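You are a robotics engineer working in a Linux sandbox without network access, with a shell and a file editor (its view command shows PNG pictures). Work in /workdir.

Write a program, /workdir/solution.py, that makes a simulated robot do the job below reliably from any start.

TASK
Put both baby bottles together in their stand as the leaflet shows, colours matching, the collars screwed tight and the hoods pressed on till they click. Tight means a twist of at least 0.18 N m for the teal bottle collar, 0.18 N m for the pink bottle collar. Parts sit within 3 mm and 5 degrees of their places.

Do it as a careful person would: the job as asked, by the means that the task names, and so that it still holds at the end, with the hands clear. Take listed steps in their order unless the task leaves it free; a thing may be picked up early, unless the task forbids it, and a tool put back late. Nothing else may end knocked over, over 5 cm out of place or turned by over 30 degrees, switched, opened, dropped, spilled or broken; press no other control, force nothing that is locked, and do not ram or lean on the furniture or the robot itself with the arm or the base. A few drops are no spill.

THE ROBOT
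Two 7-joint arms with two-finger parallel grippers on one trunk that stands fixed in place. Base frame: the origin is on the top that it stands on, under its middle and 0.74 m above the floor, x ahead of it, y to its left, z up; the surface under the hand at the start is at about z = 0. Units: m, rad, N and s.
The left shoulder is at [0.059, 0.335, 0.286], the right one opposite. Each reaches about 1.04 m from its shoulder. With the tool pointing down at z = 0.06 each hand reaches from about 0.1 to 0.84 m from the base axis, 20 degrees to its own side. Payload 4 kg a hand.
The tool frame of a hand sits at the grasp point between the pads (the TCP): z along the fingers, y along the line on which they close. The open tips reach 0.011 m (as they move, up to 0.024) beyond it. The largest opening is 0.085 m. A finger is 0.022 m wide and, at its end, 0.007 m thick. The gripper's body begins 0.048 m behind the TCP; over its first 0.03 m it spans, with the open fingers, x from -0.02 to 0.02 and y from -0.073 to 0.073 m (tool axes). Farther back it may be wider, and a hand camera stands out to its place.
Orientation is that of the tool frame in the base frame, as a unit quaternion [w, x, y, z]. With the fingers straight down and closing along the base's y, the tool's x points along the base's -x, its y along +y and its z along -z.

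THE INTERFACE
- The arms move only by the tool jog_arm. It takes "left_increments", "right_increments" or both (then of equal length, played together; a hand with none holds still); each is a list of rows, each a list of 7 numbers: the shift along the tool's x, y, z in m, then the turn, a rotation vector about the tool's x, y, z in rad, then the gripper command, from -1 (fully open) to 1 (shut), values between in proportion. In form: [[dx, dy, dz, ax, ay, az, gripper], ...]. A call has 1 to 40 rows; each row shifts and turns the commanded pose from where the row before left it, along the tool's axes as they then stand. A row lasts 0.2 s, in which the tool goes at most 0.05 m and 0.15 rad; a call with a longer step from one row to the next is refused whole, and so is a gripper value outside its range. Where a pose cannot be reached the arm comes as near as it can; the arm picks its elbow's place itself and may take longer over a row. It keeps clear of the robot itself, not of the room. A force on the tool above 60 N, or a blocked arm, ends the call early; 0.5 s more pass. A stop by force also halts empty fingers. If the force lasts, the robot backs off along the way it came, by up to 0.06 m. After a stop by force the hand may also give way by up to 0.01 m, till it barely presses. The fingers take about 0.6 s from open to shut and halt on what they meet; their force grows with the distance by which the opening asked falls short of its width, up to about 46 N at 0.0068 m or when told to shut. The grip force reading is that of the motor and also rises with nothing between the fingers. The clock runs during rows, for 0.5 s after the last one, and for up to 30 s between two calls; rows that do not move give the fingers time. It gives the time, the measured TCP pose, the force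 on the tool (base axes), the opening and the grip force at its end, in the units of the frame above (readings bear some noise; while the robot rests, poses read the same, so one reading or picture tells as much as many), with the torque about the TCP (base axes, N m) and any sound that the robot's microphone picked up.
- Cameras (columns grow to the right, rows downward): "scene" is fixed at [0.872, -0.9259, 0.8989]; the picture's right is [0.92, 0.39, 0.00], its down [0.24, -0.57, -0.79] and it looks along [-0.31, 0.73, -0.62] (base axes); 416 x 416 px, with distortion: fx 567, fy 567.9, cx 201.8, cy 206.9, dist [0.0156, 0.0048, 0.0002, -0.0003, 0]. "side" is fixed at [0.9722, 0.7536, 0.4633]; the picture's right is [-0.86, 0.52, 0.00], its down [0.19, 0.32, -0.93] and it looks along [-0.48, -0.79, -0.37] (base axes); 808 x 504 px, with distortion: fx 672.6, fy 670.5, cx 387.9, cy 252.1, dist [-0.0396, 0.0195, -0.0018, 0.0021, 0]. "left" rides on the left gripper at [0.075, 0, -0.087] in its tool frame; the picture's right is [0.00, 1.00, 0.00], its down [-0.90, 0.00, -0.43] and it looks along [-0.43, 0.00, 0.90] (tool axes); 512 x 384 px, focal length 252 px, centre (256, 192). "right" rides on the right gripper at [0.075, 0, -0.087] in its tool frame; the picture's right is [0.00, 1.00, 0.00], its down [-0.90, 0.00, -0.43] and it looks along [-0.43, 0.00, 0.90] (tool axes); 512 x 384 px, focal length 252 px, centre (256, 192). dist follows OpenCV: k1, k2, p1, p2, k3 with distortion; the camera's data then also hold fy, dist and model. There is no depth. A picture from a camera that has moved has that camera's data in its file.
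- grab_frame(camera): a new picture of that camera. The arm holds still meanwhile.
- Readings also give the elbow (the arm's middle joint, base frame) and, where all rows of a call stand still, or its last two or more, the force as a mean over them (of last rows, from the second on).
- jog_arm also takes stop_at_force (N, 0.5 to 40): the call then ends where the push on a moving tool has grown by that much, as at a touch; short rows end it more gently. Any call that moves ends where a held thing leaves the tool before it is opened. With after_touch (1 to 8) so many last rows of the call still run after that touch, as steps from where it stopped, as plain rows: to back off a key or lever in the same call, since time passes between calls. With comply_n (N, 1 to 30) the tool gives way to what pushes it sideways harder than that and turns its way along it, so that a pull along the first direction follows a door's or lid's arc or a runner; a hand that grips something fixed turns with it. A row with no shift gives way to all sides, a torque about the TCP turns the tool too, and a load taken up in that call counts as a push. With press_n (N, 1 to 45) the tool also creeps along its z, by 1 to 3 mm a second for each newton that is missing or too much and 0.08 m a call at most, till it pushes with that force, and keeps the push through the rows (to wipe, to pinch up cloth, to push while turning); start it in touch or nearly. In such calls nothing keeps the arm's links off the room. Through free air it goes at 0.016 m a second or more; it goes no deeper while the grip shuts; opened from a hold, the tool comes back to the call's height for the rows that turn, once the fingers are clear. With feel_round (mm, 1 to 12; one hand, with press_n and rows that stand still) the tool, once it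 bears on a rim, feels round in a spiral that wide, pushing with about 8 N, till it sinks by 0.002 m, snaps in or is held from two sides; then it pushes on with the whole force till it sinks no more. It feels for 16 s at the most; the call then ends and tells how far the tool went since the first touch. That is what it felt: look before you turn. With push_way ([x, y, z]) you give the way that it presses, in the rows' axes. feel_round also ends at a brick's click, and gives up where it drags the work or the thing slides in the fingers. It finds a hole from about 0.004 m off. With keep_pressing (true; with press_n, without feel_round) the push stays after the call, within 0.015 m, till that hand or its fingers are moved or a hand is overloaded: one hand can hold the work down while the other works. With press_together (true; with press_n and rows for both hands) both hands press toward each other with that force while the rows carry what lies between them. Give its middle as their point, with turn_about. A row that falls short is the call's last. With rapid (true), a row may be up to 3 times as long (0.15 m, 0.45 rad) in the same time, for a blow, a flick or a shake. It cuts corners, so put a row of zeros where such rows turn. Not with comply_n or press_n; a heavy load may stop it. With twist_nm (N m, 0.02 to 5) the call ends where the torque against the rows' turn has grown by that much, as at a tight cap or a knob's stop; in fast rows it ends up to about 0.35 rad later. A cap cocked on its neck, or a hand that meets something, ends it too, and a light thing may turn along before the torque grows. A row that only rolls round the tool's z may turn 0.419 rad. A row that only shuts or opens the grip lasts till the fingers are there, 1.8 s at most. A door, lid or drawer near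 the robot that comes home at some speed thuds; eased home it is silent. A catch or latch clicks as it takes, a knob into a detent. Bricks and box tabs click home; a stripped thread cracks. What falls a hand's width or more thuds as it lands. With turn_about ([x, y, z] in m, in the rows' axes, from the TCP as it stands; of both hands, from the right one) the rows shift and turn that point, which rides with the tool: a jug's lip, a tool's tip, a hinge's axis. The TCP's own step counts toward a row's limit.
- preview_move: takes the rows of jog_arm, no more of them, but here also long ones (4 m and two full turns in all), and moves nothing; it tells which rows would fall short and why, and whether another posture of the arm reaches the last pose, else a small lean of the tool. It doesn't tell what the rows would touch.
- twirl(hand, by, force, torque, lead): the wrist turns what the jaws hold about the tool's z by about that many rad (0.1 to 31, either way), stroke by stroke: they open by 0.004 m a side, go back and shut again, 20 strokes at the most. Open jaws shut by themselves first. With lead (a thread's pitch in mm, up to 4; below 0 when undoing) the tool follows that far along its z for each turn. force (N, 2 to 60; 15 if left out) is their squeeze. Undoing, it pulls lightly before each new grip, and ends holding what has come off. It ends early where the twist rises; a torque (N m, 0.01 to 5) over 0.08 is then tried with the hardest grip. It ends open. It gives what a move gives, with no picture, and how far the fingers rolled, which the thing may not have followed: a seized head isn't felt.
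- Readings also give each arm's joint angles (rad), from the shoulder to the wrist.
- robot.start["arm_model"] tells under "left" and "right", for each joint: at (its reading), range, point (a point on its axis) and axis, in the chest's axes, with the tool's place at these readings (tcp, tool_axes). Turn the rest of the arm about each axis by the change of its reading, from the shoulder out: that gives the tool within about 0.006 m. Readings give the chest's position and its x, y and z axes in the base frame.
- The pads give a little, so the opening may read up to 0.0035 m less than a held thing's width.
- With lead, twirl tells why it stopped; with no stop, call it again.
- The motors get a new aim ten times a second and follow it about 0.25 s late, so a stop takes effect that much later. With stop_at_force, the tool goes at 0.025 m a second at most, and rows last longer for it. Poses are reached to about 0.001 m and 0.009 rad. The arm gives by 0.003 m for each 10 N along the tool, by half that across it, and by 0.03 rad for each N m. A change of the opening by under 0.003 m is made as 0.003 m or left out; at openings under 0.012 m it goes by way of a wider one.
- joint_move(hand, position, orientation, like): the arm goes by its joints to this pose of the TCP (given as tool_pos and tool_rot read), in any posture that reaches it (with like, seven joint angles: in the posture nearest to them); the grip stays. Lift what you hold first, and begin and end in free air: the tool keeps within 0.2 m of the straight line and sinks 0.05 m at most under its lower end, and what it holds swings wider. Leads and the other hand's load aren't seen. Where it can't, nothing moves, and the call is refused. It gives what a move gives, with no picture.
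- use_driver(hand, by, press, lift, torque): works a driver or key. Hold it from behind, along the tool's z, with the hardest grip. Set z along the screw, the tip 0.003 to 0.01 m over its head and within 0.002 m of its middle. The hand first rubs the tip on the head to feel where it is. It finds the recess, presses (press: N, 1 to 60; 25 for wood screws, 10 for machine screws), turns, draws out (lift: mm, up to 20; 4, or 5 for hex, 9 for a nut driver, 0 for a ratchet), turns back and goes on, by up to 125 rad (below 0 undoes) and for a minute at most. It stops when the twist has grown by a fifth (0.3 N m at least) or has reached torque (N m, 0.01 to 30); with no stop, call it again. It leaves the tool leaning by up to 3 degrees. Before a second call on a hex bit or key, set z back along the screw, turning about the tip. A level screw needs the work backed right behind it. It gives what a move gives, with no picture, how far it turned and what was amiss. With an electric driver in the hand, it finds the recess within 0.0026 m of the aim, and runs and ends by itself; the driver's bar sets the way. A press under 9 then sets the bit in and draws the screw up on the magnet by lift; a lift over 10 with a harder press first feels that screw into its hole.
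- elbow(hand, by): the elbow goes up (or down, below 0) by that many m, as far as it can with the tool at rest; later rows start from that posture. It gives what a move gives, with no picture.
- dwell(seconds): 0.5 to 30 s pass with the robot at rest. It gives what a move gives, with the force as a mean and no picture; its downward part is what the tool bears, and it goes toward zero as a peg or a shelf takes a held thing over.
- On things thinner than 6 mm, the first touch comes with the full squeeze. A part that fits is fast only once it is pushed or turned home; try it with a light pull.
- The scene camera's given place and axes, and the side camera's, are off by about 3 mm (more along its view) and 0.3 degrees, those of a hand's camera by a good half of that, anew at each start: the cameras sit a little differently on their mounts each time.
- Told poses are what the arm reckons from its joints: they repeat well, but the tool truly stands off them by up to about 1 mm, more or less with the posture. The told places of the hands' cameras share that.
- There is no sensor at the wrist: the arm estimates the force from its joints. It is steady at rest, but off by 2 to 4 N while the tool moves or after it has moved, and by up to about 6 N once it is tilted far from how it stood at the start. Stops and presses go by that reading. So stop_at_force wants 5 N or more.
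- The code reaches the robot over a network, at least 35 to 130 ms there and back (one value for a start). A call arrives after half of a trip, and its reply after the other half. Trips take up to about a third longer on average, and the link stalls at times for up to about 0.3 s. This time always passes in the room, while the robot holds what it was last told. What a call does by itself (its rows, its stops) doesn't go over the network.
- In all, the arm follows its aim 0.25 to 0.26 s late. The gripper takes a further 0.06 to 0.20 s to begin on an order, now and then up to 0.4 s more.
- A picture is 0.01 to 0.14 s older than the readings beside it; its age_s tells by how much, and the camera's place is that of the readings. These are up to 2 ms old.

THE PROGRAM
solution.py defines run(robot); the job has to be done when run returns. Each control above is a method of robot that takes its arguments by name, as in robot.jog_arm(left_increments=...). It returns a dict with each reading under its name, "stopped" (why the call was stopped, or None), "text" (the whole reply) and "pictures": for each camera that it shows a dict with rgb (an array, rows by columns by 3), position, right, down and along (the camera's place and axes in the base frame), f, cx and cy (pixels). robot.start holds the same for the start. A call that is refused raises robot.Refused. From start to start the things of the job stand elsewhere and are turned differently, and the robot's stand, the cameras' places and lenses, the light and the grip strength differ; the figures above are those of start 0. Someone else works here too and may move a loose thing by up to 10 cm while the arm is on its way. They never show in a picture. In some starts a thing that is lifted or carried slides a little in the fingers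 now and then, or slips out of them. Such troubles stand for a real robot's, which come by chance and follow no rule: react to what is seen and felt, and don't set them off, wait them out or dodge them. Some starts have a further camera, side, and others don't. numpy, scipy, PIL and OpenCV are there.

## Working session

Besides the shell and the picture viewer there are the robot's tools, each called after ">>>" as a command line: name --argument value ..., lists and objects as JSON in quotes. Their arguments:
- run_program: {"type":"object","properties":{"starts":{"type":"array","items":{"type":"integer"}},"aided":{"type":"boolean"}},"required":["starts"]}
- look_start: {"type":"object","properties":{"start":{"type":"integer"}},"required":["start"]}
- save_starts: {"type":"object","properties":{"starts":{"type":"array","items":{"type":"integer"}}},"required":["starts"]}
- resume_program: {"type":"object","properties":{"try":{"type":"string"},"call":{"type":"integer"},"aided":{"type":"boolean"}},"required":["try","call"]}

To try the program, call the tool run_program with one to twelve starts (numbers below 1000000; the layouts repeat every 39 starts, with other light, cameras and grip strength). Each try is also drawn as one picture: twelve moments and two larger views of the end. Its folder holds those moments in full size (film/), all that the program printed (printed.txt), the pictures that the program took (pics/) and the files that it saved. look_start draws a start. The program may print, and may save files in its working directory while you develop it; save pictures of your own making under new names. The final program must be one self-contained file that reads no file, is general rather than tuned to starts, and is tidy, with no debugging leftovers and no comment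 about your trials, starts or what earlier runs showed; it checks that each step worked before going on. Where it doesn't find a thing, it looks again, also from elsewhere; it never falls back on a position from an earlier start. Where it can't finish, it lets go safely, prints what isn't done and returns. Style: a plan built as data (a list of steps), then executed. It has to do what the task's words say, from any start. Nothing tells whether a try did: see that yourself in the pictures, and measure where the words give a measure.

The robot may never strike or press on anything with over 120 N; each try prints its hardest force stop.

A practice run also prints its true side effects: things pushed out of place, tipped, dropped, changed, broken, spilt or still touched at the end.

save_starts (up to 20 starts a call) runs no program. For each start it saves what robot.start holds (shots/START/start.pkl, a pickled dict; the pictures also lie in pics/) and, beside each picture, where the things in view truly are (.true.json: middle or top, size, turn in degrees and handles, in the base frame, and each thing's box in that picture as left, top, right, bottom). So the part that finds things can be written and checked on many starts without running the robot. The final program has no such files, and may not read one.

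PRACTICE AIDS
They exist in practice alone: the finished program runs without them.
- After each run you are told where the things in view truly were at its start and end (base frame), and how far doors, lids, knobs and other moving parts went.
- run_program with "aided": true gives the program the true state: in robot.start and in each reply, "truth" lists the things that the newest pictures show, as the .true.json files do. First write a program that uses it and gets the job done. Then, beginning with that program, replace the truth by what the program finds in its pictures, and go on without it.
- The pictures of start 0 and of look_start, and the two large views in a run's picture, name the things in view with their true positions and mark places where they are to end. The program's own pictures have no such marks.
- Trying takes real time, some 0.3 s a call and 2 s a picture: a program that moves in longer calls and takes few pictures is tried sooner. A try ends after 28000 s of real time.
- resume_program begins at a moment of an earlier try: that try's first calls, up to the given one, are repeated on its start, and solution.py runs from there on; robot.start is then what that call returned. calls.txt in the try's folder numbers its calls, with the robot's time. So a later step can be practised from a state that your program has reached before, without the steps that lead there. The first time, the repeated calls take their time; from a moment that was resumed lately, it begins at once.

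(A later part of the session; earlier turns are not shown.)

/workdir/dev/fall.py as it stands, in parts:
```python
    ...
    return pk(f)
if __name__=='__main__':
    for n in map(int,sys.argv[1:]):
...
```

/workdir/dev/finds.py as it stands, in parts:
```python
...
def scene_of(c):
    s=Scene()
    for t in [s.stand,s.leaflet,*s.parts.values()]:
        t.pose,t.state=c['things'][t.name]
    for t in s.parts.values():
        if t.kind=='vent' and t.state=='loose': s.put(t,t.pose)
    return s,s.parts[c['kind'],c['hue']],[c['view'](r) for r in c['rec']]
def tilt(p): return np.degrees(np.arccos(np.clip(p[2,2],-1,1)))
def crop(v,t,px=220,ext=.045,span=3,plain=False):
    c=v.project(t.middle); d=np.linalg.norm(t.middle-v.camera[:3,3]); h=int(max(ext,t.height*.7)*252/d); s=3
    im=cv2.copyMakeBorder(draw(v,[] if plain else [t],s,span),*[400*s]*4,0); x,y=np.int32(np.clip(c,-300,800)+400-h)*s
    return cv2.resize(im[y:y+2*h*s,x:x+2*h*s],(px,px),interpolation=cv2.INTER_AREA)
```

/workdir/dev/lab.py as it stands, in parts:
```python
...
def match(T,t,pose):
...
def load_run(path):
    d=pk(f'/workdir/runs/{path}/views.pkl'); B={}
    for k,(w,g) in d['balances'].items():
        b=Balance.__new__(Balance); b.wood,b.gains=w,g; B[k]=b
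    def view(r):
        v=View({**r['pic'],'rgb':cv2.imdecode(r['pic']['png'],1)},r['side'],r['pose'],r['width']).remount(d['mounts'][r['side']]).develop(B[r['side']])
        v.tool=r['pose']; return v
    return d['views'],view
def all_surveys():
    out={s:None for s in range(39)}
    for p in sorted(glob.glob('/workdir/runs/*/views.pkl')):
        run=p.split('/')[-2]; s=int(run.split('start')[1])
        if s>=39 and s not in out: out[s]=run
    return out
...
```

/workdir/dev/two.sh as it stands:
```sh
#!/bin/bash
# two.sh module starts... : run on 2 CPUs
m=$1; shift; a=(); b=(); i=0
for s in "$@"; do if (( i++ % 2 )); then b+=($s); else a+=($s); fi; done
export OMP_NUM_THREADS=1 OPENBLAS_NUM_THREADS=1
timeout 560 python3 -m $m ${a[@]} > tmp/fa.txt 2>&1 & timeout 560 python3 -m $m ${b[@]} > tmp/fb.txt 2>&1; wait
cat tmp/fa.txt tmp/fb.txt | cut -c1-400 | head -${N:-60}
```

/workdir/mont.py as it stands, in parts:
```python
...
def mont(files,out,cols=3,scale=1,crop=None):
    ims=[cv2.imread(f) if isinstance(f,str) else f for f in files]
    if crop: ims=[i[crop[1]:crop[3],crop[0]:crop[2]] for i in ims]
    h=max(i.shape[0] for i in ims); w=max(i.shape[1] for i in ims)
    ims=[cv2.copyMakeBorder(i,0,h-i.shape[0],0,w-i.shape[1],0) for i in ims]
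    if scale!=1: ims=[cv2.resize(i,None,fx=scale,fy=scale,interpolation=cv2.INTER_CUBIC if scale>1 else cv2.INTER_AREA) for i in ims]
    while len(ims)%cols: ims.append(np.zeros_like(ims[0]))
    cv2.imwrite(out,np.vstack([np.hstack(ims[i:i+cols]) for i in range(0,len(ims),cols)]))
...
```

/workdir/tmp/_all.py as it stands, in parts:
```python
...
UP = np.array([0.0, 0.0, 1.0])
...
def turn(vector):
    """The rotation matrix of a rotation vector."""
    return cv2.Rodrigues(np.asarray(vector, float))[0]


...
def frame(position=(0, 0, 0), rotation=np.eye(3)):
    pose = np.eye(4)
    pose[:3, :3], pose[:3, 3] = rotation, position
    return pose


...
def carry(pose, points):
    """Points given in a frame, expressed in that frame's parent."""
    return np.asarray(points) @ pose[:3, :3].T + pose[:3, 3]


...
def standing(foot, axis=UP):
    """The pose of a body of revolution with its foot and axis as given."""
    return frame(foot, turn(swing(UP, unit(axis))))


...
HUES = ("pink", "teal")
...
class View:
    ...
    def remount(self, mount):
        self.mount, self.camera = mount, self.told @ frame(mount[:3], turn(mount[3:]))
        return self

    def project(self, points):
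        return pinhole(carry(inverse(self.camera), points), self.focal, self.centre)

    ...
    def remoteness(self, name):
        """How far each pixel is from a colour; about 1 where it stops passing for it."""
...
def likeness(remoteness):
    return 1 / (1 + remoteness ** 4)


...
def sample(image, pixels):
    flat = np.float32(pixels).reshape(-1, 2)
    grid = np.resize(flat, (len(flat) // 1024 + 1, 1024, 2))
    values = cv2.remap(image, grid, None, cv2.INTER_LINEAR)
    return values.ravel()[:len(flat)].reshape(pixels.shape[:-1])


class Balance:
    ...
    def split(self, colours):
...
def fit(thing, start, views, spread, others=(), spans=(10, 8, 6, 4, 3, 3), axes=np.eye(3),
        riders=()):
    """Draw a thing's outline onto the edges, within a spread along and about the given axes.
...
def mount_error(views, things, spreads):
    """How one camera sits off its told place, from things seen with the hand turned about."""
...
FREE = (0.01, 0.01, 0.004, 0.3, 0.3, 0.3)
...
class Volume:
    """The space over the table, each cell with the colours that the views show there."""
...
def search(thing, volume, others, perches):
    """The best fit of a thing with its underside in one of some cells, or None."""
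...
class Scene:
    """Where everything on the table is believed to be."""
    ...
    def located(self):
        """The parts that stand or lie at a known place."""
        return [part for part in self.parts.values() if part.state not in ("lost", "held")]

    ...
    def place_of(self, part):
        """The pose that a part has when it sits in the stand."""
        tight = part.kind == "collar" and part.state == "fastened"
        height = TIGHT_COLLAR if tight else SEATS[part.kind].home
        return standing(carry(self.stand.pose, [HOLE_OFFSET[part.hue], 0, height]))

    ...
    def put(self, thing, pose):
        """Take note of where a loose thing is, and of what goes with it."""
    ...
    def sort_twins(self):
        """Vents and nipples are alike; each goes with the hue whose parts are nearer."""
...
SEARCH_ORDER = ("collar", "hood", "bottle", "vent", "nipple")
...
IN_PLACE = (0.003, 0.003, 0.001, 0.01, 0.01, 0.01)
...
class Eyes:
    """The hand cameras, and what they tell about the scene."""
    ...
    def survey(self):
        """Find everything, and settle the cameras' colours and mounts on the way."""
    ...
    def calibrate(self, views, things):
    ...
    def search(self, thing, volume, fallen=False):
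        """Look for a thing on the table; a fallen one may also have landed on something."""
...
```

>>> run_program --starts '[1028,1029,1031,1032,1033,1034,1035,1037,1038,1039]' --aided true

```text
start 1028: the program ran to its end; ended at 722 s after 420 calls; force stops 0; side effects: none; picture: runs/029_start1028/film.png
truly, at the start (base frame, m): bottle stand middle [0.462, -0.025, 0.015], turned -2.0 degrees; teal baby bottle middle [0.422, -0.251, 0.058], turned -115.0 degrees; bottle vent middle [0.435, -0.32, 0.063], turned 90.0 degrees; bottle nipple middle [0.661, -0.209, 0.027], turned 67.0 degrees; pink baby bottle middle [0.549, 0.4, 0.026], turned 177.0 degrees; bottle vent middle [0.468, 0.297, 0.063], turned 82.0 degrees; bottle nipple middle [0.633, 0.139, 0.03], turned -162.0 degrees; teal bottle collar middle [0.636, -0.375, 0.017], turned 46.0 degrees; teal bottle hood middle [0.449, -0.16, 0.032], turned -9.0 degrees; pink bottle collar middle [0.647, 0.334, 0.017], turned -92.0 degrees; pink bottle hood middle [0.526, 0.143, 0.034], turned -158.0 degrees; right bottle parts board middle [0.545, 0.236, 0.041], turned 82.0 degrees; left bottle parts board middle [0.52, -0.27, 0.041], turned 90.0 degrees; small laundry bin middle [0.345, 0.485, 0.038], turned 90.0 degrees; orange t-shirt middle [0.333, 0.492, 0.033], its own corners (two of the hem, then the upper outer ends) [[0.388, 0.523, 0.006], [0.377, 0.457, 0.006], [0.352, 0.408, 0.008], [0.305, 0.516, 0.005]], the middle of its top edge [0.333, 0.43, 0.031], 21% lying open; baby bottle leaflet middle [0.214, 0.028, 0.133], turned 89.0 degrees
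truly, at the end (base frame, m): bottle stand middle [0.458, -0.018, 0.015], turned -5.0 degrees; teal baby bottle middle [0.404, -0.013, 0.056], turned 10.0 degrees; bottle vent middle [0.403, -0.014, 0.079], turned -55.0 degrees; bottle nipple middle [0.403, -0.013, 0.128], turned -94.0 degrees; pink baby bottle middle [0.513, -0.022, 0.056], turned 99.0 degrees; bottle vent middle [0.513, -0.022, 0.079], turned -173.0 degrees; bottle nipple middle [0.513, -0.022, 0.128], turned -46.0 degrees; teal bottle collar middle [0.404, -0.013, 0.104], turned 117.0 degrees; teal bottle hood middle [0.404, -0.013, 0.133], turned -37.0 degrees; pink bottle collar middle [0.513, -0.022, 0.104], turned 113.0 degrees; pink bottle hood middle [0.513, -0.022, 0.133], turned -171.0 degrees; orange t-shirt middle [0.333, 0.492, 0.033], its own corners (two of the hem, then the upper outer ends) [[0.388, 0.523, 0.006], [0.377, 0.457, 0.006], [0.352, 0.408, 0.008], [0.305, 0.516, 0.005]], the middle of its top edge [0.333, 0.43, 0.031], 21% lying open; small laundry bin middle [0.345, 0.485, 0.038], turned 90.0 degrees; left bottle parts board middle [0.52, -0.27, 0.041], turned 90.0 degrees; right bottle parts board middle [0.545, 0.236, 0.041], turned 82.0 degrees
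setback: the teal hood isn't where it was
done: both bottles are put together

start 1029: the program ran to its end; ended at 691 s after 405 calls; force stops 0; side effects: none; picture: runs/029_start1029/film.png
truly, at the start (base frame, m): bottle stand middle [0.474, -0.018, 0.015], turned -89.0 degrees; teal baby bottle middle [0.456, -0.213, 0.058], turned 8.0 degrees; bottle vent middle [0.435, -0.32, 0.063], turned 90.0 degrees; bottle nipple middle [0.52, -0.32, 0.03], turned 90.0 degrees; pink baby bottle middle [0.389, 0.157, 0.058], turned 103.0 degrees; bottle vent middle [0.414, 0.268, 0.063], turned 91.0 degrees; bottle nipple middle [0.605, 0.164, 0.03], turned -72.0 degrees; teal bottle collar middle [0.656, -0.216, 0.018], turned 145.0 degrees; teal bottle hood middle [0.549, -0.183, 0.034], turned -121.0 degrees; pink bottle collar middle [0.511, 0.175, 0.02], turned 91.0 degrees; pink bottle hood middle [0.567, 0.278, 0.034], turned -134.0 degrees; left bottle parts board middle [0.52, -0.27, 0.041], turned 90.0 degrees; right bottle parts board middle [0.5, 0.22, 0.041], turned 91.0 degrees; baby bottle leaflet middle [0.205, -0.004, 0.133], turned 86.0 degrees; small laundry bin middle [0.345, 0.485, 0.038], turned 90.0 degrees
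truly, at the end (base frame, m): bottle stand middle [0.476, -0.018, 0.015], turned -90.0 degrees; teal baby bottle middle [0.476, 0.036, 0.056], turned 161.0 degrees; bottle vent middle [0.476, 0.036, 0.079], turned -66.0 degrees; bottle nipple middle [0.476, 0.036, 0.128], turned -80.0 degrees; pink baby bottle middle [0.477, -0.074, 0.056], turned -133.0 degrees; bottle vent middle [0.476, -0.074, 0.079], turned -119.0 degrees; bottle nipple middle [0.476, -0.074, 0.128], turned 47.0 degrees; teal bottle collar middle [0.476, 0.036, 0.104], turned 149.0 degrees; teal bottle hood middle [0.476, 0.036, 0.133], turned -91.0 degrees; pink bottle collar middle [0.477, -0.074, 0.104], turned 23.0 degrees; pink bottle hood middle [0.477, -0.074, 0.133], turned -163.0 degrees; orange t-shirt middle [0.333, 0.492, 0.033], its own corners (two of the hem, then the upper outer ends) [[0.388, 0.523, 0.006], [0.377, 0.457, 0.006], [0.352, 0.408, 0.008], [0.305, 0.516, 0.005]], the middle of its top edge [0.333, 0.43, 0.031], 21% lying open; small laundry bin middle [0.345, 0.485, 0.038], turned 90.0 degrees; left bottle parts board middle [0.52, -0.27, 0.041], turned 90.0 degrees; right bottle parts board middle [0.5, 0.22, 0.041], turned 91.0 degrees
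setback: the teal bottle isn't where it was
done: both bottles are put together

start 1031: the program ran to its end; ended at 678 s after 400 calls; force stops 0; side effects: none; picture: runs/029_start1031/film.png
truly, at the start (base frame, m): bottle stand middle [0.506, 0.034, 0.015], turned -22.0 degrees; teal baby bottle middle [0.414, -0.231, 0.058], turned -90.0 degrees; bottle vent middle [0.434, -0.296, 0.063], turned 91.0 degrees; bottle nipple middle [0.44, -0.154, 0.03], turned 36.0 degrees; pink baby bottle middle [0.408, 0.111, 0.026], turned -24.0 degrees; bottle vent middle [0.448, 0.341, 0.063], turned 82.0 degrees; bottle nipple middle [0.518, 0.352, 0.03], turned 171.0 degrees; teal bottle collar middle [0.566, -0.158, 0.02], turned 171.0 degrees; teal bottle hood middle [0.665, -0.304, 0.031], turned -140.0 degrees; pink bottle collar middle [0.518, 0.181, 0.02], turned -70.0 degrees; pink bottle hood middle [0.635, 0.346, 0.034], turned 0.0 degrees; left bottle parts board middle [0.518, -0.244, 0.041], turned 91.0 degrees; baby bottle leaflet middle [0.217, 0.034, 0.133], turned 83.0 degrees; right bottle parts board middle [0.526, 0.28, 0.041], turned 82.0 degrees; small laundry bin middle [0.345, 0.535, 0.038], turned 90.0 degrees; orange t-shirt middle [0.333, 0.542, 0.033], its own corners (two of the hem, then the upper outer ends) [[0.388, 0.573, 0.006], [0.377, 0.507, 0.006], [0.352, 0.458, 0.008], [0.305, 0.566, 0.005]], the middle of its top edge [0.333, 0.48, 0.031], 21% lying open
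truly, at the end (base frame, m): bottle stand middle [0.511, 0.032, 0.015], turned -24.0 degrees; teal baby bottle middle [0.461, 0.053, 0.056], turned 144.0 degrees; bottle vent middle [0.461, 0.053, 0.079], turned 42.0 degrees; bottle nipple middle [0.461, 0.053, 0.128], turned -46.0 degrees; pink baby bottle middle [0.562, 0.01, 0.056], turned 176.0 degrees; bottle vent middle [0.562, 0.01, 0.079], turned -153.0 degrees; bottle nipple middle [0.562, 0.01, 0.128], turned -64.0 degrees; teal bottle collar middle [0.461, 0.053, 0.104], turned -93.0 degrees; teal bottle hood middle [0.461, 0.053, 0.133], turned -93.0 degrees; pink bottle collar middle [0.562, 0.01, 0.104], turned -117.0 degrees; pink bottle hood middle [0.562, 0.01, 0.133], turned -28.0 degrees; orange t-shirt middle [0.333, 0.542, 0.033], its own corners (two of the hem, then the upper outer ends) [[0.388, 0.573, 0.006], [0.377, 0.507, 0.006], [0.352, 0.458, 0.008], [0.305, 0.566, 0.005]], the middle of its top edge [0.333, 0.48, 0.031], 21% lying open; small laundry bin middle [0.345, 0.535, 0.038], turned 90.0 degrees; right bottle parts board middle [0.526, 0.28, 0.041], turned 82.0 degrees; left bottle parts board middle [0.518, -0.244, 0.041], turned 91.0 degrees
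done: both bottles are put together

start 1032: the program ran to its end; ended at 926 s after 583 calls; force stops 0; side effects: none; picture: runs/029_start1032/film.png
truly, at the start (base frame, m): bottle stand middle [0.49, -0.116, 0.015], turned 56.0 degrees; teal baby bottle middle [0.648, -0.299, 0.058], turned 60.0 degrees; bottle vent middle [0.436, -0.407, 0.063], turned 89.0 degrees; bottle nipple middle [0.552, -0.456, 0.03], turned 87.0 degrees; pink baby bottle middle [0.412, 0.077, 0.058], turned -169.0 degrees; bottle vent middle [0.435, 0.18, 0.063], turned 90.0 degrees; bottle nipple middle [0.495, 0.242, 0.027], turned -75.0 degrees; teal bottle collar middle [0.557, -0.278, 0.02], turned -146.0 degrees; teal bottle hood middle [0.474, -0.298, 0.034], turned 5.0 degrees; pink bottle collar middle [0.529, 0.055, 0.02], turned 175.0 degrees; pink bottle hood middle [0.647, 0.163, 0.034], turned 153.0 degrees; right bottle parts board middle [0.52, 0.13, 0.041], turned 90.0 degrees; left bottle parts board middle [0.522, -0.359, 0.041], turned 89.0 degrees; baby bottle leaflet middle [0.233, -0.039, 0.133], turned 99.0 degrees; orange t-shirt middle [0.333, 0.392, 0.033], its own corners (two of the hem, then the upper outer ends) [[0.388, 0.423, 0.006], [0.377, 0.357, 0.006], [0.352, 0.308, 0.008], [0.305, 0.416, 0.005]], the middle of its top edge [0.333, 0.33, 0.031], 21% lying open; small laundry bin middle [0.345, 0.385, 0.038], turned 90.0 degrees
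truly, at the end (base frame, m): bottle stand middle [0.494, -0.125, 0.015], turned 58.0 degrees; teal baby bottle middle [0.465, -0.17, 0.056], turned 117.0 degrees; bottle vent middle [0.436, -0.407, 0.063], turned 89.0 degrees; bottle nipple middle [0.552, -0.456, 0.03], turned 87.0 degrees; pink baby bottle middle [0.525, -0.078, 0.056], turned -13.0 degrees; bottle vent middle [0.525, -0.078, 0.079], turned -131.0 degrees; bottle nipple middle [0.525, -0.079, 0.128], turned -67.0 degrees; teal bottle collar middle [0.557, -0.278, 0.02], turned -146.0 degrees; teal bottle hood middle [0.474, -0.298, 0.034], turned 5.0 degrees; pink bottle collar middle [0.525, -0.078, 0.104], turned 113.0 degrees; pink bottle hood middle [0.525, -0.078, 0.133], turned 119.0 degrees; orange t-shirt middle [0.333, 0.392, 0.033], its own corners (two of the hem, then the upper outer ends) [[0.388, 0.423, 0.006], [0.377, 0.357, 0.006], [0.352, 0.308, 0.008], [0.305, 0.416, 0.005]], the middle of its top edge [0.333, 0.33, 0.031], 21% lying open; small laundry bin middle [0.345, 0.385, 0.038], turned 90.0 degrees; left bottle parts board middle [0.522, -0.359, 0.041], turned 89.0 degrees
setback: the teal bottle doesn't sit in its place
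setback: the teal bottle doesn't sit in its place
setback: the teal bottle doesn't sit in its place
setback: the teal bottle doesn't sit in its place
setback: the teal bottle doesn't sit in its place
setback: the teal bottle doesn't sit in its place
setback: the teal bottle doesn't sit in its place
setback: the teal bottle doesn't sit in its place
setback: the teal bottle doesn't sit in its place
setback: the teal bottle doesn't sit in its place
setback: the pink nipple slipped out of the fingers
setback: the pink collar slipped out of the fingers
not done: set in the teal bottle; check the teal bottle; set in the teal vent; check the teal vent; set in the teal nipple; check the teal nipple; set in the teal collar; check the teal collar; screw tight the teal collar; set in the teal hood; check the teal hood; press on the teal hood

start 1033: the program ran to its end; ended at 697 s after 433 calls; force stops 0; side effects: none; picture: runs/029_start1033/film.png
truly, at the start (base frame, m): bottle stand middle [0.444, -0.047, 0.015], turned 120.0 degrees; teal baby bottle middle [0.494, -0.222, 0.058], turned 69.0 degrees; bottle vent middle [0.435, -0.32, 0.063], turned 90.0 degrees; bottle nipple middle [0.536, -0.362, 0.03], turned -4.0 degrees; pink baby bottle middle [0.327, 0.207, 0.026], turned -88.0 degrees; bottle vent middle [0.435, 0.28, 0.063], turned 90.0 degrees; bottle nipple middle [0.635, 0.186, 0.03], turned 51.0 degrees; teal bottle collar middle [0.655, -0.179, 0.016], turned 14.0 degrees; teal bottle hood middle [0.624, -0.324, 0.034], turned -130.0 degrees; pink bottle collar middle [0.495, 0.137, 0.02], turned 141.0 degrees; pink bottle hood middle [0.66, 0.34, 0.03], turned -134.0 degrees; left bottle parts board middle [0.52, -0.27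, 0.041], turned 90.0 degrees; right bottle parts board middle [0.52, 0.23, 0.041], turned 90.0 degrees; baby bottle leaflet middle [0.22, -0.05, 0.133], turned 96.0 degrees; small laundry bin middle [0.345, 0.485, 0.038], turned 90.0 degrees; orange t-shirt middle [0.333, 0.492, 0.033], its own corners (two of the hem, then the upper outer ends) [[0.388, 0.523, 0.006], [0.377, 0.457, 0.006], [0.352, 0.408, 0.008], [0.305, 0.516, 0.005]], the middle of its top edge [0.333, 0.43, 0.031], 21% lying open
truly, at the end (base frame, m): bottle stand middle [0.446, -0.053, 0.015], turned 115.0 degrees; teal baby bottle middle [0.469, -0.103, 0.056], turned -11.0 degrees; bottle vent middle [0.469, -0.103, 0.079], turned 38.0 degrees; bottle nipple middle [0.469, -0.103, 0.128], turned -57.0 degrees; pink baby bottle middle [0.422, -0.002, 0.056], turned -130.0 degrees; bottle vent middle [0.422, -0.002, 0.079], turned -142.0 degrees; bottle nipple middle [0.422, -0.002, 0.128], turned 124.0 degrees; teal bottle collar middle [0.469, -0.103, 0.104], turned 103.0 degrees; teal bottle hood middle [0.469, -0.103, 0.133], turned -102.0 degrees; pink bottle collar middle [0.422, -0.002, 0.104], turned 109.0 degrees; pink bottle hood middle [0.422, -0.002, 0.133], turned -180.0 degrees; orange t-shirt middle [0.333, 0.492, 0.033], its own corners (two of the hem, then the upper outer ends) [[0.388, 0.523, 0.006], [0.377, 0.457, 0.006], [0.352, 0.408, 0.008], [0.305, 0.516, 0.005]], the middle of its top edge [0.333, 0.43, 0.031], 21% lying open; small laundry bin middle [0.345, 0.485, 0.038], turned 90.0 degrees; left bottle parts board middle [0.52, -0.27, 0.041], turned 90.0 degrees; right bottle parts board middle [0.52, 0.23, 0.041], turned 90.0 degrees
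setback: the pink bottle has slid in the fingers
setback: the pink nipple isn't where it was
done: both bottles are put together

start 1034: the program ran to its end; ended at 665 s after 420 calls; force stops 0; side effects: none; picture: runs/029_start1034/film.png
truly, at the start (base frame, m): bottle stand middle [0.495, -0.037, 0.015], turned -36.0 degrees; teal baby bottle middle [0.542, -0.374, 0.058], turned -179.0 degrees; bottle vent middle [0.452, -0.382, 0.063], turned 104.0 degrees; bottle nipple middle [0.643, -0.319, 0.03], turned 62.0 degrees; pink baby bottle middle [0.445, 0.185, 0.058], turned 90.0 degrees; bottle vent middle [0.435, 0.28, 0.063], turned 90.0 degrees; bottle nipple middle [0.545, 0.261, 0.03], turned 41.0 degrees; teal bottle collar middle [0.486, -0.283, 0.02], turned 92.0 degrees; teal bottle hood middle [0.615, -0.241, 0.034], turned 166.0 degrees; pink bottle collar middle [0.556, 0.151, 0.02], turned -123.0 degrees; pink bottle hood middle [0.666, 0.305, 0.031], turned -33.0 degrees; right bottle parts board middle [0.52, 0.23, 0.041], turned 90.0 degrees; baby bottle leaflet middle [0.249, 0.011, 0.133], turned 89.0 degrees; left bottle parts board middle [0.522, -0.313, 0.041], turned 104.0 degrees; small laundry bin middle [0.345, 0.485, 0.038], turned 90.0 degrees; orange t-shirt middle [0.333, 0.492, 0.033], its own corners (two of the hem, then the upper outer ends) [[0.388, 0.523, 0.006], [0.377, 0.457, 0.006], [0.352, 0.408, 0.008], [0.305, 0.516, 0.005]], the middle of its top edge [0.333, 0.43, 0.031], 21% lying open
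truly, at the end (base frame, m): bottle stand middle [0.496, -0.035, 0.015], turned -38.0 degrees; teal baby bottle middle [0.452, -0.001, 0.056], turned 34.0 degrees; bottle vent middle [0.452, -0.001, 0.079], turned -44.0 degrees; bottle nipple middle [0.453, 0.0, 0.128], turned -14.0 degrees; pink baby bottle middle [0.539, -0.069, 0.056], turned -7.0 degrees; bottle vent middle [0.539, -0.068, 0.079], turned -25.0 degrees; bottle nipple middle [0.54, -0.068, 0.128], turned -75.0 degrees; teal bottle collar middle [0.452, -0.001, 0.104], turned 62.0 degrees; teal bottle hood middle [0.452, -0.001, 0.133], turned -160.0 degrees; pink bottle collar middle [0.539, -0.069, 0.104], turned -69.0 degrees; pink bottle hood middle [0.539, -0.069, 0.133], turned -81.0 degrees; orange t-shirt middle [0.333, 0.492, 0.033], its own corners (two of the hem, then the upper outer ends) [[0.388, 0.523, 0.006], [0.377, 0.457, 0.006], [0.352, 0.408, 0.008], [0.305, 0.516, 0.005]], the middle of its top edge [0.333, 0.43, 0.031], 21% lying open; small laundry bin middle [0.345, 0.485, 0.038], turned 90.0 degrees; left bottle parts board middle [0.522, -0.313, 0.041], turned 104.0 degrees; right bottle parts board middle [0.52, 0.23, 0.041], turned 90.0 degrees
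setback: the teal collar slipped out of the fingers
done: both bottles are put together

start 1035: the program ran to its end; ended at 706 s after 422 calls; force stops 0; side effects: none; picture: runs/029_start1035/film.png
truly, at the start (base frame, m): bottle stand middle [0.555, -0.031, 0.015], turned 153.0 degrees; teal baby bottle middle [0.314, -0.211, 0.026], turned -81.0 degrees; bottle vent middle [0.435, -0.32, 0.063], turned 90.0 degrees; bottle nipple middle [0.662, -0.284, 0.027], turned 161.0 degrees; pink baby bottle middle [0.511, 0.134, 0.058], turned -114.0 degrees; bottle vent middle [0.442, 0.233, 0.063], turned 102.0 degrees; bottle nipple middle [0.639, 0.168, 0.03], turned 18.0 degrees; teal bottle collar middle [0.611, -0.2, 0.02], turned -24.0 degrees; teal bottle hood middle [0.61, -0.383, 0.031], turned -106.0 degrees; pink bottle collar middle [0.54, 0.231, 0.02], turned -80.0 degrees; pink bottle hood middle [0.636, 0.29, 0.034], turned 97.0 degrees; left bottle parts board middle [0.52, -0.27, 0.041], turned 90.0 degrees; right bottle parts board middle [0.536, 0.202, 0.041], turned 102.0 degrees; baby bottle leaflet middle [0.202, -0.027, 0.133], turned 79.0 degrees; small laundry bin middle [0.345, 0.485, 0.038], turned 90.0 degrees
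truly, at the end (base frame, m): bottle stand middle [0.558, -0.03, 0.015], turned 152.0 degrees; teal baby bottle middle [0.606, -0.055, 0.056], turned -27.0 degrees; bottle vent middle [0.606, -0.055, 0.079], turned -55.0 degrees; bottle nipple middle [0.606, -0.055, 0.128], turned -2.0 degrees; pink baby bottle middle [0.51, -0.004, 0.056], turned 39.0 degrees; bottle vent middle [0.51, -0.004, 0.079], turned -140.0 degrees; bottle nipple middle [0.51, -0.004, 0.128], turned 143.0 degrees; teal bottle collar middle [0.606, -0.055, 0.104], turned -42.0 degrees; teal bottle hood middle [0.606, -0.055, 0.133], turned -99.0 degrees; pink bottle collar middle [0.51, -0.004, 0.104], turned -117.0 degrees; pink bottle hood middle [0.51, -0.004, 0.133], turned 72.0 degrees; orange t-shirt middle [0.333, 0.492, 0.033], its own corners (two of the hem, then the upper outer ends) [[0.388, 0.523, 0.006], [0.377, 0.457, 0.006], [0.352, 0.408, 0.008], [0.305, 0.516, 0.005]], the middle of its top edge [0.333, 0.43, 0.031], 21% lying open; small laundry bin middle [0.345, 0.485, 0.038], turned 90.0 degrees; left bottle parts board middle [0.52, -0.27, 0.041], turned 90.0 degrees; right bottle parts board middle [0.536, 0.202, 0.041], turned 102.0 degrees
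setback: the teal hood isn't where it was
done: both bottles are put together

start 1037: the program ran to its end; ended at 634 s after 389 calls; force stops 0; side effects: none; picture: runs/029_start1037/film.png
truly, at the start (base frame, m): bottle stand middle [0.55, -0.005, 0.015], turned 177.0 degrees; teal baby bottle middle [0.507, -0.272, 0.058], turned 149.0 degrees; bottle vent middle [0.426, -0.288, 0.063], turned 83.0 degrees; bottle nipple middle [0.569, -0.162, 0.03], turned -158.0 degrees; pink baby bottle middle [0.415, 0.054, 0.026], turned -171.0 degrees; bottle vent middle [0.403, 0.27, 0.063], turned 95.0 degrees; bottle nipple middle [0.506, 0.117, 0.027], turned 92.0 degrees; teal bottle collar middle [0.643, -0.185, 0.02], turned -118.0 degrees; teal bottle hood middle [0.587, -0.346, 0.034], turned -102.0 degrees; pink bottle collar middle [0.578, 0.248, 0.02], turned -8.0 degrees; pink bottle hood middle [0.638, 0.16, 0.031], turned 128.0 degrees; right bottle parts board middle [0.492, 0.227, 0.041], turned 95.0 degrees; left bottle parts board middle [0.516, -0.248, 0.041], turned 83.0 degrees; baby bottle leaflet middle [0.204, 0.003, 0.133], turned 96.0 degrees; small laundry bin middle [0.345, 0.485, 0.038], turned 90.0 degrees; orange t-shirt middle [0.333, 0.492, 0.033], its own corners (two of the hem, then the upper outer ends) [[0.388, 0.523, 0.006], [0.377, 0.457, 0.006], [0.352, 0.408, 0.008], [0.305, 0.516, 0.005]], the middle of its top edge [0.333, 0.43, 0.031], 21% lying open
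truly, at the end (base frame, m): bottle stand middle [0.553, -0.002, 0.015], turned 176.0 degrees; teal baby bottle middle [0.607, -0.005, 0.056], turned -30.0 degrees; bottle vent middle [0.608, -0.006, 0.079], turned -78.0 degrees; bottle nipple middle [0.607, -0.006, 0.128], turned 5.0 degrees; pink baby bottle middle [0.498, 0.001, 0.056], turned -23.0 degrees; bottle vent middle [0.498, 0.0, 0.079], turned -119.0 degrees; bottle nipple middle [0.498, 0.001, 0.128], turned -102.0 degrees; teal bottle collar middle [0.607, -0.005, 0.104], turned -124.0 degrees; teal bottle hood middle [0.607, -0.005, 0.133], turned -76.0 degrees; pink bottle collar middle [0.498, 0.001, 0.104], turned -59.0 degrees; pink bottle hood middle [0.498, 0.001, 0.133], turned 111.0 degrees; orange t-shirt middle [0.333, 0.492, 0.033], its own corners (two of the hem, then the upper outer ends) [[0.388, 0.523, 0.006], [0.377, 0.457, 0.006], [0.352, 0.408, 0.008], [0.305, 0.516, 0.005]], the middle of its top edge [0.333, 0.43, 0.031], 21% lying open; small laundry bin middle [0.345, 0.485, 0.038], turned 90.0 degrees; left bottle parts board middle [0.516, -0.248, 0.041], turned 83.0 degrees; right bottle parts board middle [0.492, 0.228, 0.041], turned 95.0 degrees
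done: both bottles are put together

start 1038: the program ran to its end; ended at 625 s after 375 calls; force stops 0; side effects: none; picture: runs/029_start1038/film.png
truly, at the start (base frame, m): bottle stand middle [0.513, -0.054, 0.015], turned 172.0 degrees; teal baby bottle middle [0.535, -0.352, 0.058], turned -2.0 degrees; bottle vent middle [0.433, -0.364, 0.063], turned 88.0 degrees; bottle nipple middle [0.665, -0.251, 0.026], turned 73.0 degrees; pink baby bottle middle [0.502, 0.073, 0.058], turned -27.0 degrees; bottle vent middle [0.425, 0.207, 0.063], turned 96.0 degrees; bottle nipple middle [0.468, 0.141, 0.03], turned -83.0 degrees; teal bottle collar middle [0.423, -0.208, 0.018], turned -3.0 degrees; teal bottle hood middle [0.635, -0.409, 0.032], turned 28.0 degrees; pink bottle collar middle [0.623, 0.09, 0.02], turned 60.0 degrees; pink bottle hood middle [0.513, 0.221, 0.034], turned -137.0 degrees; right bottle parts board middle [0.514, 0.166, 0.041], turned 96.0 degrees; left bottle parts board middle [0.519, -0.316, 0.041], turned 88.0 degrees; baby bottle leaflet middle [0.215, -0.026, 0.133], turned 89.0 degrees; small laundry bin middle [0.345, 0.435, 0.038], turned 90.0 degrees; orange t-shirt middle [0.333, 0.442, 0.033], its own corners (two of the hem, then the upper outer ends) [[0.388, 0.473, 0.006], [0.377, 0.407, 0.006], [0.352, 0.358, 0.008], [0.305, 0.466, 0.005]], the middle of its top edge [0.333, 0.38, 0.031], 21% lying open
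truly, at the end (base frame, m): bottle stand middle [0.517, -0.054, 0.015], turned 170.0 degrees; teal baby bottle middle [0.572, -0.064, 0.056], turned -167.0 degrees; bottle vent middle [0.572, -0.064, 0.079], turned -74.0 degrees; bottle nipple middle [0.572, -0.064, 0.128], turned -116.0 degrees; pink baby bottle middle [0.464, -0.045, 0.056], turned 127.0 degrees; bottle vent middle [0.464, -0.045, 0.079], turned -145.0 degrees; bottle nipple middle [0.464, -0.045, 0.128], turned 76.0 degrees; teal bottle collar middle [0.572, -0.064, 0.104], turned 77.0 degrees; teal bottle hood middle [0.572, -0.064, 0.133], turned 70.0 degrees; pink bottle collar middle [0.464, -0.045, 0.104], turned -4.0 degrees; pink bottle hood middle [0.464, -0.045, 0.133], turned -164.0 degrees; orange t-shirt middle [0.333, 0.442, 0.033], its own corners (two of the hem, then the upper outer ends) [[0.388, 0.473, 0.006], [0.377, 0.407, 0.006], [0.352, 0.358, 0.008], [0.305, 0.466, 0.005]], the middle of its top edge [0.333, 0.38, 0.031], 21% lying open; small laundry bin middle [0.345, 0.435, 0.038], turned 90.0 degrees; left bottle parts board middle [0.519, -0.316, 0.041], turned 88.0 degrees; right bottle parts board middle [0.514, 0.166, 0.041], turned 96.0 degrees
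done: both bottles are put together

start 1039: the program ran to its end; ended at 685 s after 413 calls; force stops 0; side effects: none; picture: runs/029_start1039/film.png
truly, at the start (base frame, m): bottle stand middle [0.528, -0.059, 0.015], turned -1.0 degrees; teal baby bottle middle [0.602, -0.182, 0.058], turned -165.0 degrees; bottle vent middle [0.45, -0.332, 0.063], turned 98.0 degrees; bottle nipple middle [0.535, -0.362, 0.03], turned 104.0 degrees; pink baby bottle middle [0.449, 0.182, 0.058], turned 75.0 degrees; bottle vent middle [0.463, 0.277, 0.063], turned 75.0 degrees; bottle nipple middle [0.566, 0.313, 0.027], turned -83.0 degrees; teal bottle collar middle [0.62, -0.292, 0.02], turned -72.0 degrees; teal bottle hood middle [0.425, -0.199, 0.034], turned 49.0 degrees; pink bottle collar middle [0.591, 0.146, 0.02], turned 157.0 degrees; pink bottle hood middle [0.622, 0.215, 0.034], turned 75.0 degrees; right bottle parts board middle [0.533, 0.207, 0.041], turned 75.0 degrees; baby bottle leaflet middle [0.232, 0.001, 0.133], turned 92.0 degrees; left bottle parts board middle [0.527, -0.27, 0.041], turned 98.0 degrees; small laundry bin middle [0.345, 0.485, 0.038], turned 90.0 degrees; orange t-shirt middle [0.333, 0.492, 0.033], its own corners (two of the hem, then the upper outer ends) [[0.388, 0.523, 0.006], [0.377, 0.457, 0.006], [0.352, 0.408, 0.008], [0.305, 0.516, 0.005]], the middle of its top edge [0.333, 0.43, 0.031], 21% lying open
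truly, at the end (base frame, m): bottle stand middle [0.534, -0.056, 0.015], turned -2.0 degrees; teal baby bottle middle [0.48, -0.054, 0.056], turned 6.0 degrees; bottle vent middle [0.479, -0.054, 0.079], turned -62.0 degrees; bottle nipple middle [0.48, -0.054, 0.128], turned -57.0 degrees; pink baby bottle middle [0.589, -0.057, 0.056], turned -111.0 degrees; bottle vent middle [0.589, -0.056, 0.079], turned 170.0 degrees; bottle nipple middle [0.588, -0.056, 0.128], turned -39.0 degrees; teal bottle collar middle [0.48, -0.054, 0.104], turned 80.0 degrees; teal bottle hood middle [0.48, -0.054, 0.133], turned 54.0 degrees; pink bottle collar middle [0.589, -0.057, 0.104], turned 81.0 degrees; pink bottle hood middle [0.589, -0.057, 0.133], turned 48.0 degrees; orange t-shirt middle [0.333, 0.492, 0.033], its own corners (two of the hem, then the upper outer ends) [[0.388, 0.523, 0.006], [0.377, 0.457, 0.006], [0.352, 0.408, 0.008], [0.305, 0.516, 0.005]], the middle of its top edge [0.333, 0.43, 0.031], 21% lying open; small laundry bin middle [0.345, 0.485, 0.038], turned 90.0 degrees; left bottle parts board middle [0.527, -0.27, 0.041], turned 98.0 degrees; right bottle parts board middle [0.533, 0.207, 0.041], turned 75.0 degrees
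setback: the pink vent slipped out of the fingers
done: both bottles are put together
```

```bash
cd /workdir; grep -E "survey|seat |stand 2|found|confirm teal bottle" runs/029_start1032/log.txt | cut -c1-175 | head -24; cat > tmp/g3.py <<'E'
from dev.finds import *
run,call,name=sys.argv[1],int(sys.argv[2]),sys.argv[3]; hue,kind=name.split()
R,view=load_run(run); G=[r for r in R if r['call']<=call][-2:]
c=dict(things=G[0]['things'],kind=kind,hue=hue,rec=G,view=view); s,t,V=scene_of(c); t.pose=s.place_of(t); t.state='seated'
a,b=(fit(t,t.pose,V,sp,s.located()) for sp in(IN_PLACE,FREE)); print(a.support,a.points,b.support,tilt(b.pose))
ims=[]
t.pose=a.pose
for v in V:
    ims+=[crop(v,t,330,.07),crop(v,t,330,.07,plain=True)]
    rgb=v.rgb; v.rgb=np.uint8(np.dstack([likeness(v.remoteness(t.colour))]*2+[likeness(v.remoteness(hue+' trim'))])*255); ims.append(crop(v,t,330,.07,plain=True)); v.rgb=rgb
    p=v.project(carry(t.pose,[[0,0,.045],[0,0,.055]])); print([ (k,sample(v.maps[k],p).round(3)) for k in('tint','cool','light')])
mont(ims,'tmp/m.png',3)
E
python3 -m tmp.g3 029_start1032 $(grep -m1 "seat False" runs/029_start1032/log.txt | sed 's/.*#\([0-9]*\) .*/\1/') "teal bottle"
```

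```text
  12.6 #15 survey {'left': array([ 0.4, -0.3,  2.8,  3. ,  2.3,  0.8]), 'right': array([ 0.1,  1.2, -1.8, -0.5,  1.5,  0.7])} []
  42.2 #30   confirm stand 2 err 1.2 0.2 0.0 tilt 0/0 0.61 0.63
  60.0 #40   confirm stand 2 err -0.2 0.7 0.0 tilt 0/0 0.82 0.81
  60.0 #40   seat True 0.69 0.77 131 fit err -0.5 -0.1 -2.4 tilt 1/0 off [ 0.3 -1.  -2.3]
  68.2 #45   confirm teal bottle 2 err 0.2 -2.5 -5.4 tilt 0/0 0.48 0.67
  70.2 #47   confirm teal bottle 3 err 0.3 -2.4 -5.4 tilt 0/0 0.51 0.70
  84.7 #55   confirm stand 2 err 2.5 -2.5 0.0 tilt 0/0 0.65 0.85
 103.8 #66   confirm stand 2 err 0.8 -1.7 0.0 tilt 0/0 0.92 0.92
 103.8 #66   seat False 0.69 0.87 146 fit err 1.3 -2.5 -4.8 tilt 1/0 off [ 0.2 -1.3 -4.6]
 113.3 #75   confirm teal bottle 2 err 0.9 -2.2 -6.7 tilt 0/0 0.68 0.67
 115.3 #77   confirm teal bottle 3 err 0.8 -2.2 -6.6 tilt 0/0 0.72 0.71
 129.3 #85   confirm stand 2 err 1.7 -2.8 0.0 tilt 0/0 0.69 0.87
 148.8 #96   confirm stand 2 err 1.0 -2.5 0.0 tilt 0/0 0.94 0.92
 148.8 #96   seat False 0.67 0.87 146 fit err 1.2 -2.2 -4.8 tilt 1/0 off [ 0.2 -0.6 -4.6]
 159.1 #105   confirm teal bottle 2 err 0.6 -1.4 -4.9 tilt 1/0 0.63 0.79
 161.2 #107   confirm teal bottle 3 err 0.4 -1.8 -6.6 tilt 0/0 0.67 0.68
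 174.9 #115   confirm stand 2 err 1.2 -2.4 0.0 tilt 0/0 0.69 0.86
 192.3 #125   confirm stand 2 err 0.7 -1.7 0.0 tilt 0/0 0.92 0.92
 192.3 #125   seat False 0.71 0.85 142 fit err 1.0 -2.6 -4.8 tilt 1/0 off [-0.7 -0.9 -4.6]
 201.7 #134   confirm teal bottle 2 err 1.1 -2.6 -4.9 tilt 1/0 0.55 0.71
 203.8 #136   confirm teal bottle 3 err 0.5 -1.9 -6.7 tilt 0/0 0.64 0.79
 216.7 #144   confirm stand 2 err 1.5 -2.4 0.0 tilt 0/0 0.69 0.86
 234.2 #154   confirm stand 2 err 1.7 -2.0 0.0 tilt 0/0 0.83 0.73
 234.2 #154   seat False 0.54 0.86 145 fit err 1.5 -2.8 -4.9 tilt 1/0 off [ 0.6 -0.6 -4.7]
0.6817220376457932 117.25619047507644 0.8465003806828375 1.3088304064498641
[('tint', array([-0.028, -0.028], dtype=float32)), ('cool', array([0.009, 0.013], dtype=float32)), ('light', array([1.266, 1.319], dtype=float32))]
[('tint', array([-0.023, -0.027], dtype=float32)), ('cool', array([0.005, 0.017], dtype=float32)), ('light', array([1.106, 1.328], dtype=float32))]
```

View /workdir/tmp/m.png

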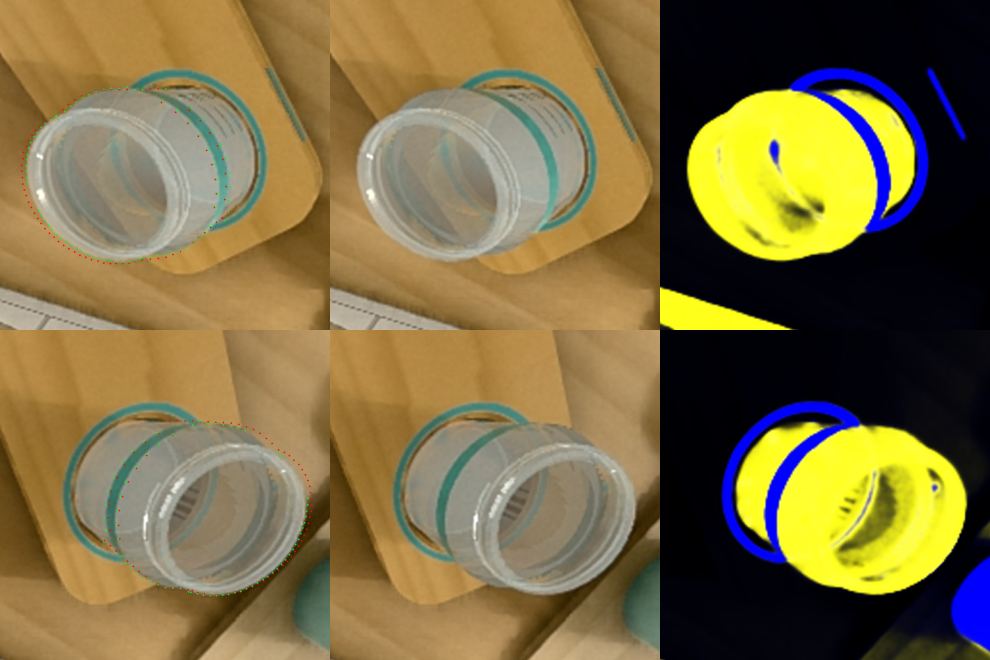

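```bash
cd /workdir && cat > dev/mounts.py <<'E'
"""true mounts (from true poses) and the uncalibrated search results, cached per survey"""
from dev.lab import *
def first_fits(s):
    f=f'/workdir/data/first_{s}.pkl'
    if os.path.exists(f): return pk(f)
    V,T=survey(s); e=Eyes.__new__(Eyes); sc=e.scene=Scene(); vol=Volume(V)
    things=[sc.leaflet,sc.stand]+[sc.parts[k,h] for k in SEARCH_ORDER for h in HUES]
    for t in things: e.search(t,vol)
    sc.sort_twins(); P={t.name:t.pose for t in things if t.pose is not None}
    marks=[]
    for t in things[1:]:
        if t.pose is None: continue
        er,x=match(T,t,t.pose)
        if not t.solids: t.pose=frame(np.array(x['centre'])*[1,1,0],turn(UP*np.radians(x['yaw'])))
        elif x['tilt']<1 and np.abs(er).max()<15: t.pose=standing(np.array(x['centre'])-UP*t.height/2)
        else: continue
        marks.append(t)
    M={}
    for side in('left','right'):
        own=[v for v in V if v.side==side]
        for _ in range(4):
            M[side]=mount_error(own,marks,[(.0003,.0003,.0003,.002,.002,.01)]*len(marks))
            for v in own: v.remount(M[side])
    d=dict(poses=P,true=M); pickle.dump(d,open(f,'wb')); return d
def calibrated(s):
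    d=first_fits(s); V,T=survey(s); e=Eyes.__new__(Eyes); sc=e.scene=Scene(); e.mounts={k:np.zeros(6) for k in('left','right')}
    things=[t for t in [sc.leaflet,sc.stand]+[sc.parts[k,h] for k in SEARCH_ORDER for h in HUES] if t.name in d['poses']]
    for t in things: sc.put(t,d['poses'][t.name])
    e.calibrate(V,things); return e,d,V,T,things
def at(m,dist=.2): return (m[:3]+np.cross(m[3:],[0,0,dist]))*1e3
if __name__=='__main__':
    for s in map(int,sys.argv[1:]):
        e,d,V,T,things=calibrated(s); wrong=[t.name for t in things[2:] if abs(match(T,t,t.pose)[0][2])>4]
        print(s,*[f'{x:.1f}' for k in e.mounts for x in at(d['true'][k])],'|',*[f'{x:.1f}' for k in e.mounts for x in at(e.mounts[k]-d['true'][k])],'|',','.join(w.replace(' ','_') for w in wrong),flush=True)
E
cat > tmp/ms.py <<'E'
import sys,numpy as np
L=sorted((l.split('|') for l in sys.stdin if l.count('|')==2),key=lambda l:int(l[0].split()[0]))
T=np.array([l[0].split()[1:] for l in L],float).reshape(-1,3); E=np.array([l[1].split() for l in L],float)
print(len(L),'true mean',T.mean(0).round(1),'sd',T.std(0).round(1),'max',abs(T).max(0)); e=E.reshape(-1,3)
print('err mean',e.mean(0).round(2),'sd',e.std(0).round(2),'max',abs(e).max(0))
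for l,x in zip(L,E):
    if abs(x).max()>2 or l[2].strip(): print('|'.join(l).strip())
E
python3 -c "
from dev.lab import *
print(*sorted(all_surveys()))" > tmp/allS.txt; wc -w tmp/allS.txt; time N=200 dev/two.sh dev.mounts $(cat tmp/allS.txt) | python3 tmp/ms.py
```

```text
82 tmp/allS.txt
82 true mean [-0.   0.3 -0.4] sd [0.9 1.1 2.4] max [3.  3.3 7.1]
err mean [-0.02 -0.07  0.15] sd [0.21 0.32 0.96] max [1.9 1.8 4.6]
3 0.5 -0.0 -4.1 -3.0 1.9 -1.3 | -0.4 0.9 0.4 1.9 -0.6 -2.6 |
8 -0.6 -0.9 -0.0 -0.7 -0.0 -2.3 | 0.3 0.8 0.5 -0.2 -0.9 1.1 | teal_collar
13 0.1 0.5 0.2 -0.2 -1.3 -3.5 | -0.2 -0.3 0.8 -0.1 -0.1 0.5 | teal_hood
15 0.3 -1.0 -0.4 -0.2 1.9 -2.1 | -0.1 -0.0 0.3 0.0 -0.4 2.1 |
18 1.1 -0.2 -1.0 -0.2 1.4 -1.2 | -0.0 0.1 -0.5 -0.0 -0.3 0.3 | teal_collar,pink_nipple
25 -0.7 1.2 -1.2 0.8 -0.2 -4.2 | -0.1 -0.1 -0.0 -0.2 -0.2 0.7 | teal_collar
29 0.9 -0.3 6.0 1.0 0.8 -1.8 | -0.2 0.4 -2.2 0.1 0.3 -1.4 |
31 0.4 -0.6 2.6 0.4 -0.8 -7.1 | -0.0 -0.2 0.5 -0.4 -0.4 2.3 |
34 0.2 -0.1 -1.2 -0.6 0.6 -2.3 | -0.2 0.2 -0.8 0.1 -0.4 0.6 | teal_collar
37 -1.2 -0.8 0.5 -2.0 1.5 3.3 | 0.1 -0.1 0.5 -0.3 -0.4 0.9 | teal_collar
38 0.3 -1.4 -2.2 0.1 -1.3 -4.6 | -0.1 0.2 -0.5 0.0 0.1 -0.4 | teal_hood
1006 0.5 1.4 -4.4 -0.6 1.4 -2.9 | 0.3 -0.6 2.4 -0.1 -1.1 3.6 | teal_collar,teal_bottle,teal_vent
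1009 -0.6 -0.5 -1.4 0.8 1.6 -6.6 | -0.1 -0.2 0.6 0.1 -0.8 2.5 | teal_collar
1012 0.3 -0.2 -0.8 2.1 3.3 -1.3 | -0.0 0.1 -0.9 -0.2 -1.2 2.1 | teal_collar,teal_hood
1021 0.6 2.3 -0.1 0.9 -1.6 -6.0 | 0.1 -0.7 2.2 -0.1 -0.1 0.7 | teal_hood
1032 1.2 0.3 -0.3 0.8 3.1 -6.4 | -0.3 -1.2 3.1 -0.3 -1.8 4.6 | pink_collar,teal_collar,pink_hood,teal_hood,pink_bottle,teal_bottle,pink_nipple,teal_nipple
1033 1.1 -2.4 1.9 -0.4 1.2 -3.2 | -0.2 0.2 -0.8 -0.0 0.1 -0.2 | pink_hood
1034 0.3 -0.6 -1.9 -0.2 2.5 -1.0 | 0.1 -0.0 -0.0 -0.3 -1.4 3.2 | teal_collar,teal_bottle,teal_nipple
1039 0.3 -0.1 1.3 -0.5 1.5 -1.6 | -0.1 0.2 -0.5 -0.1 -0.3 0.8 | teal_collar
real	4m45.586s
user	8m37.759s
sys	0m17.182s
```

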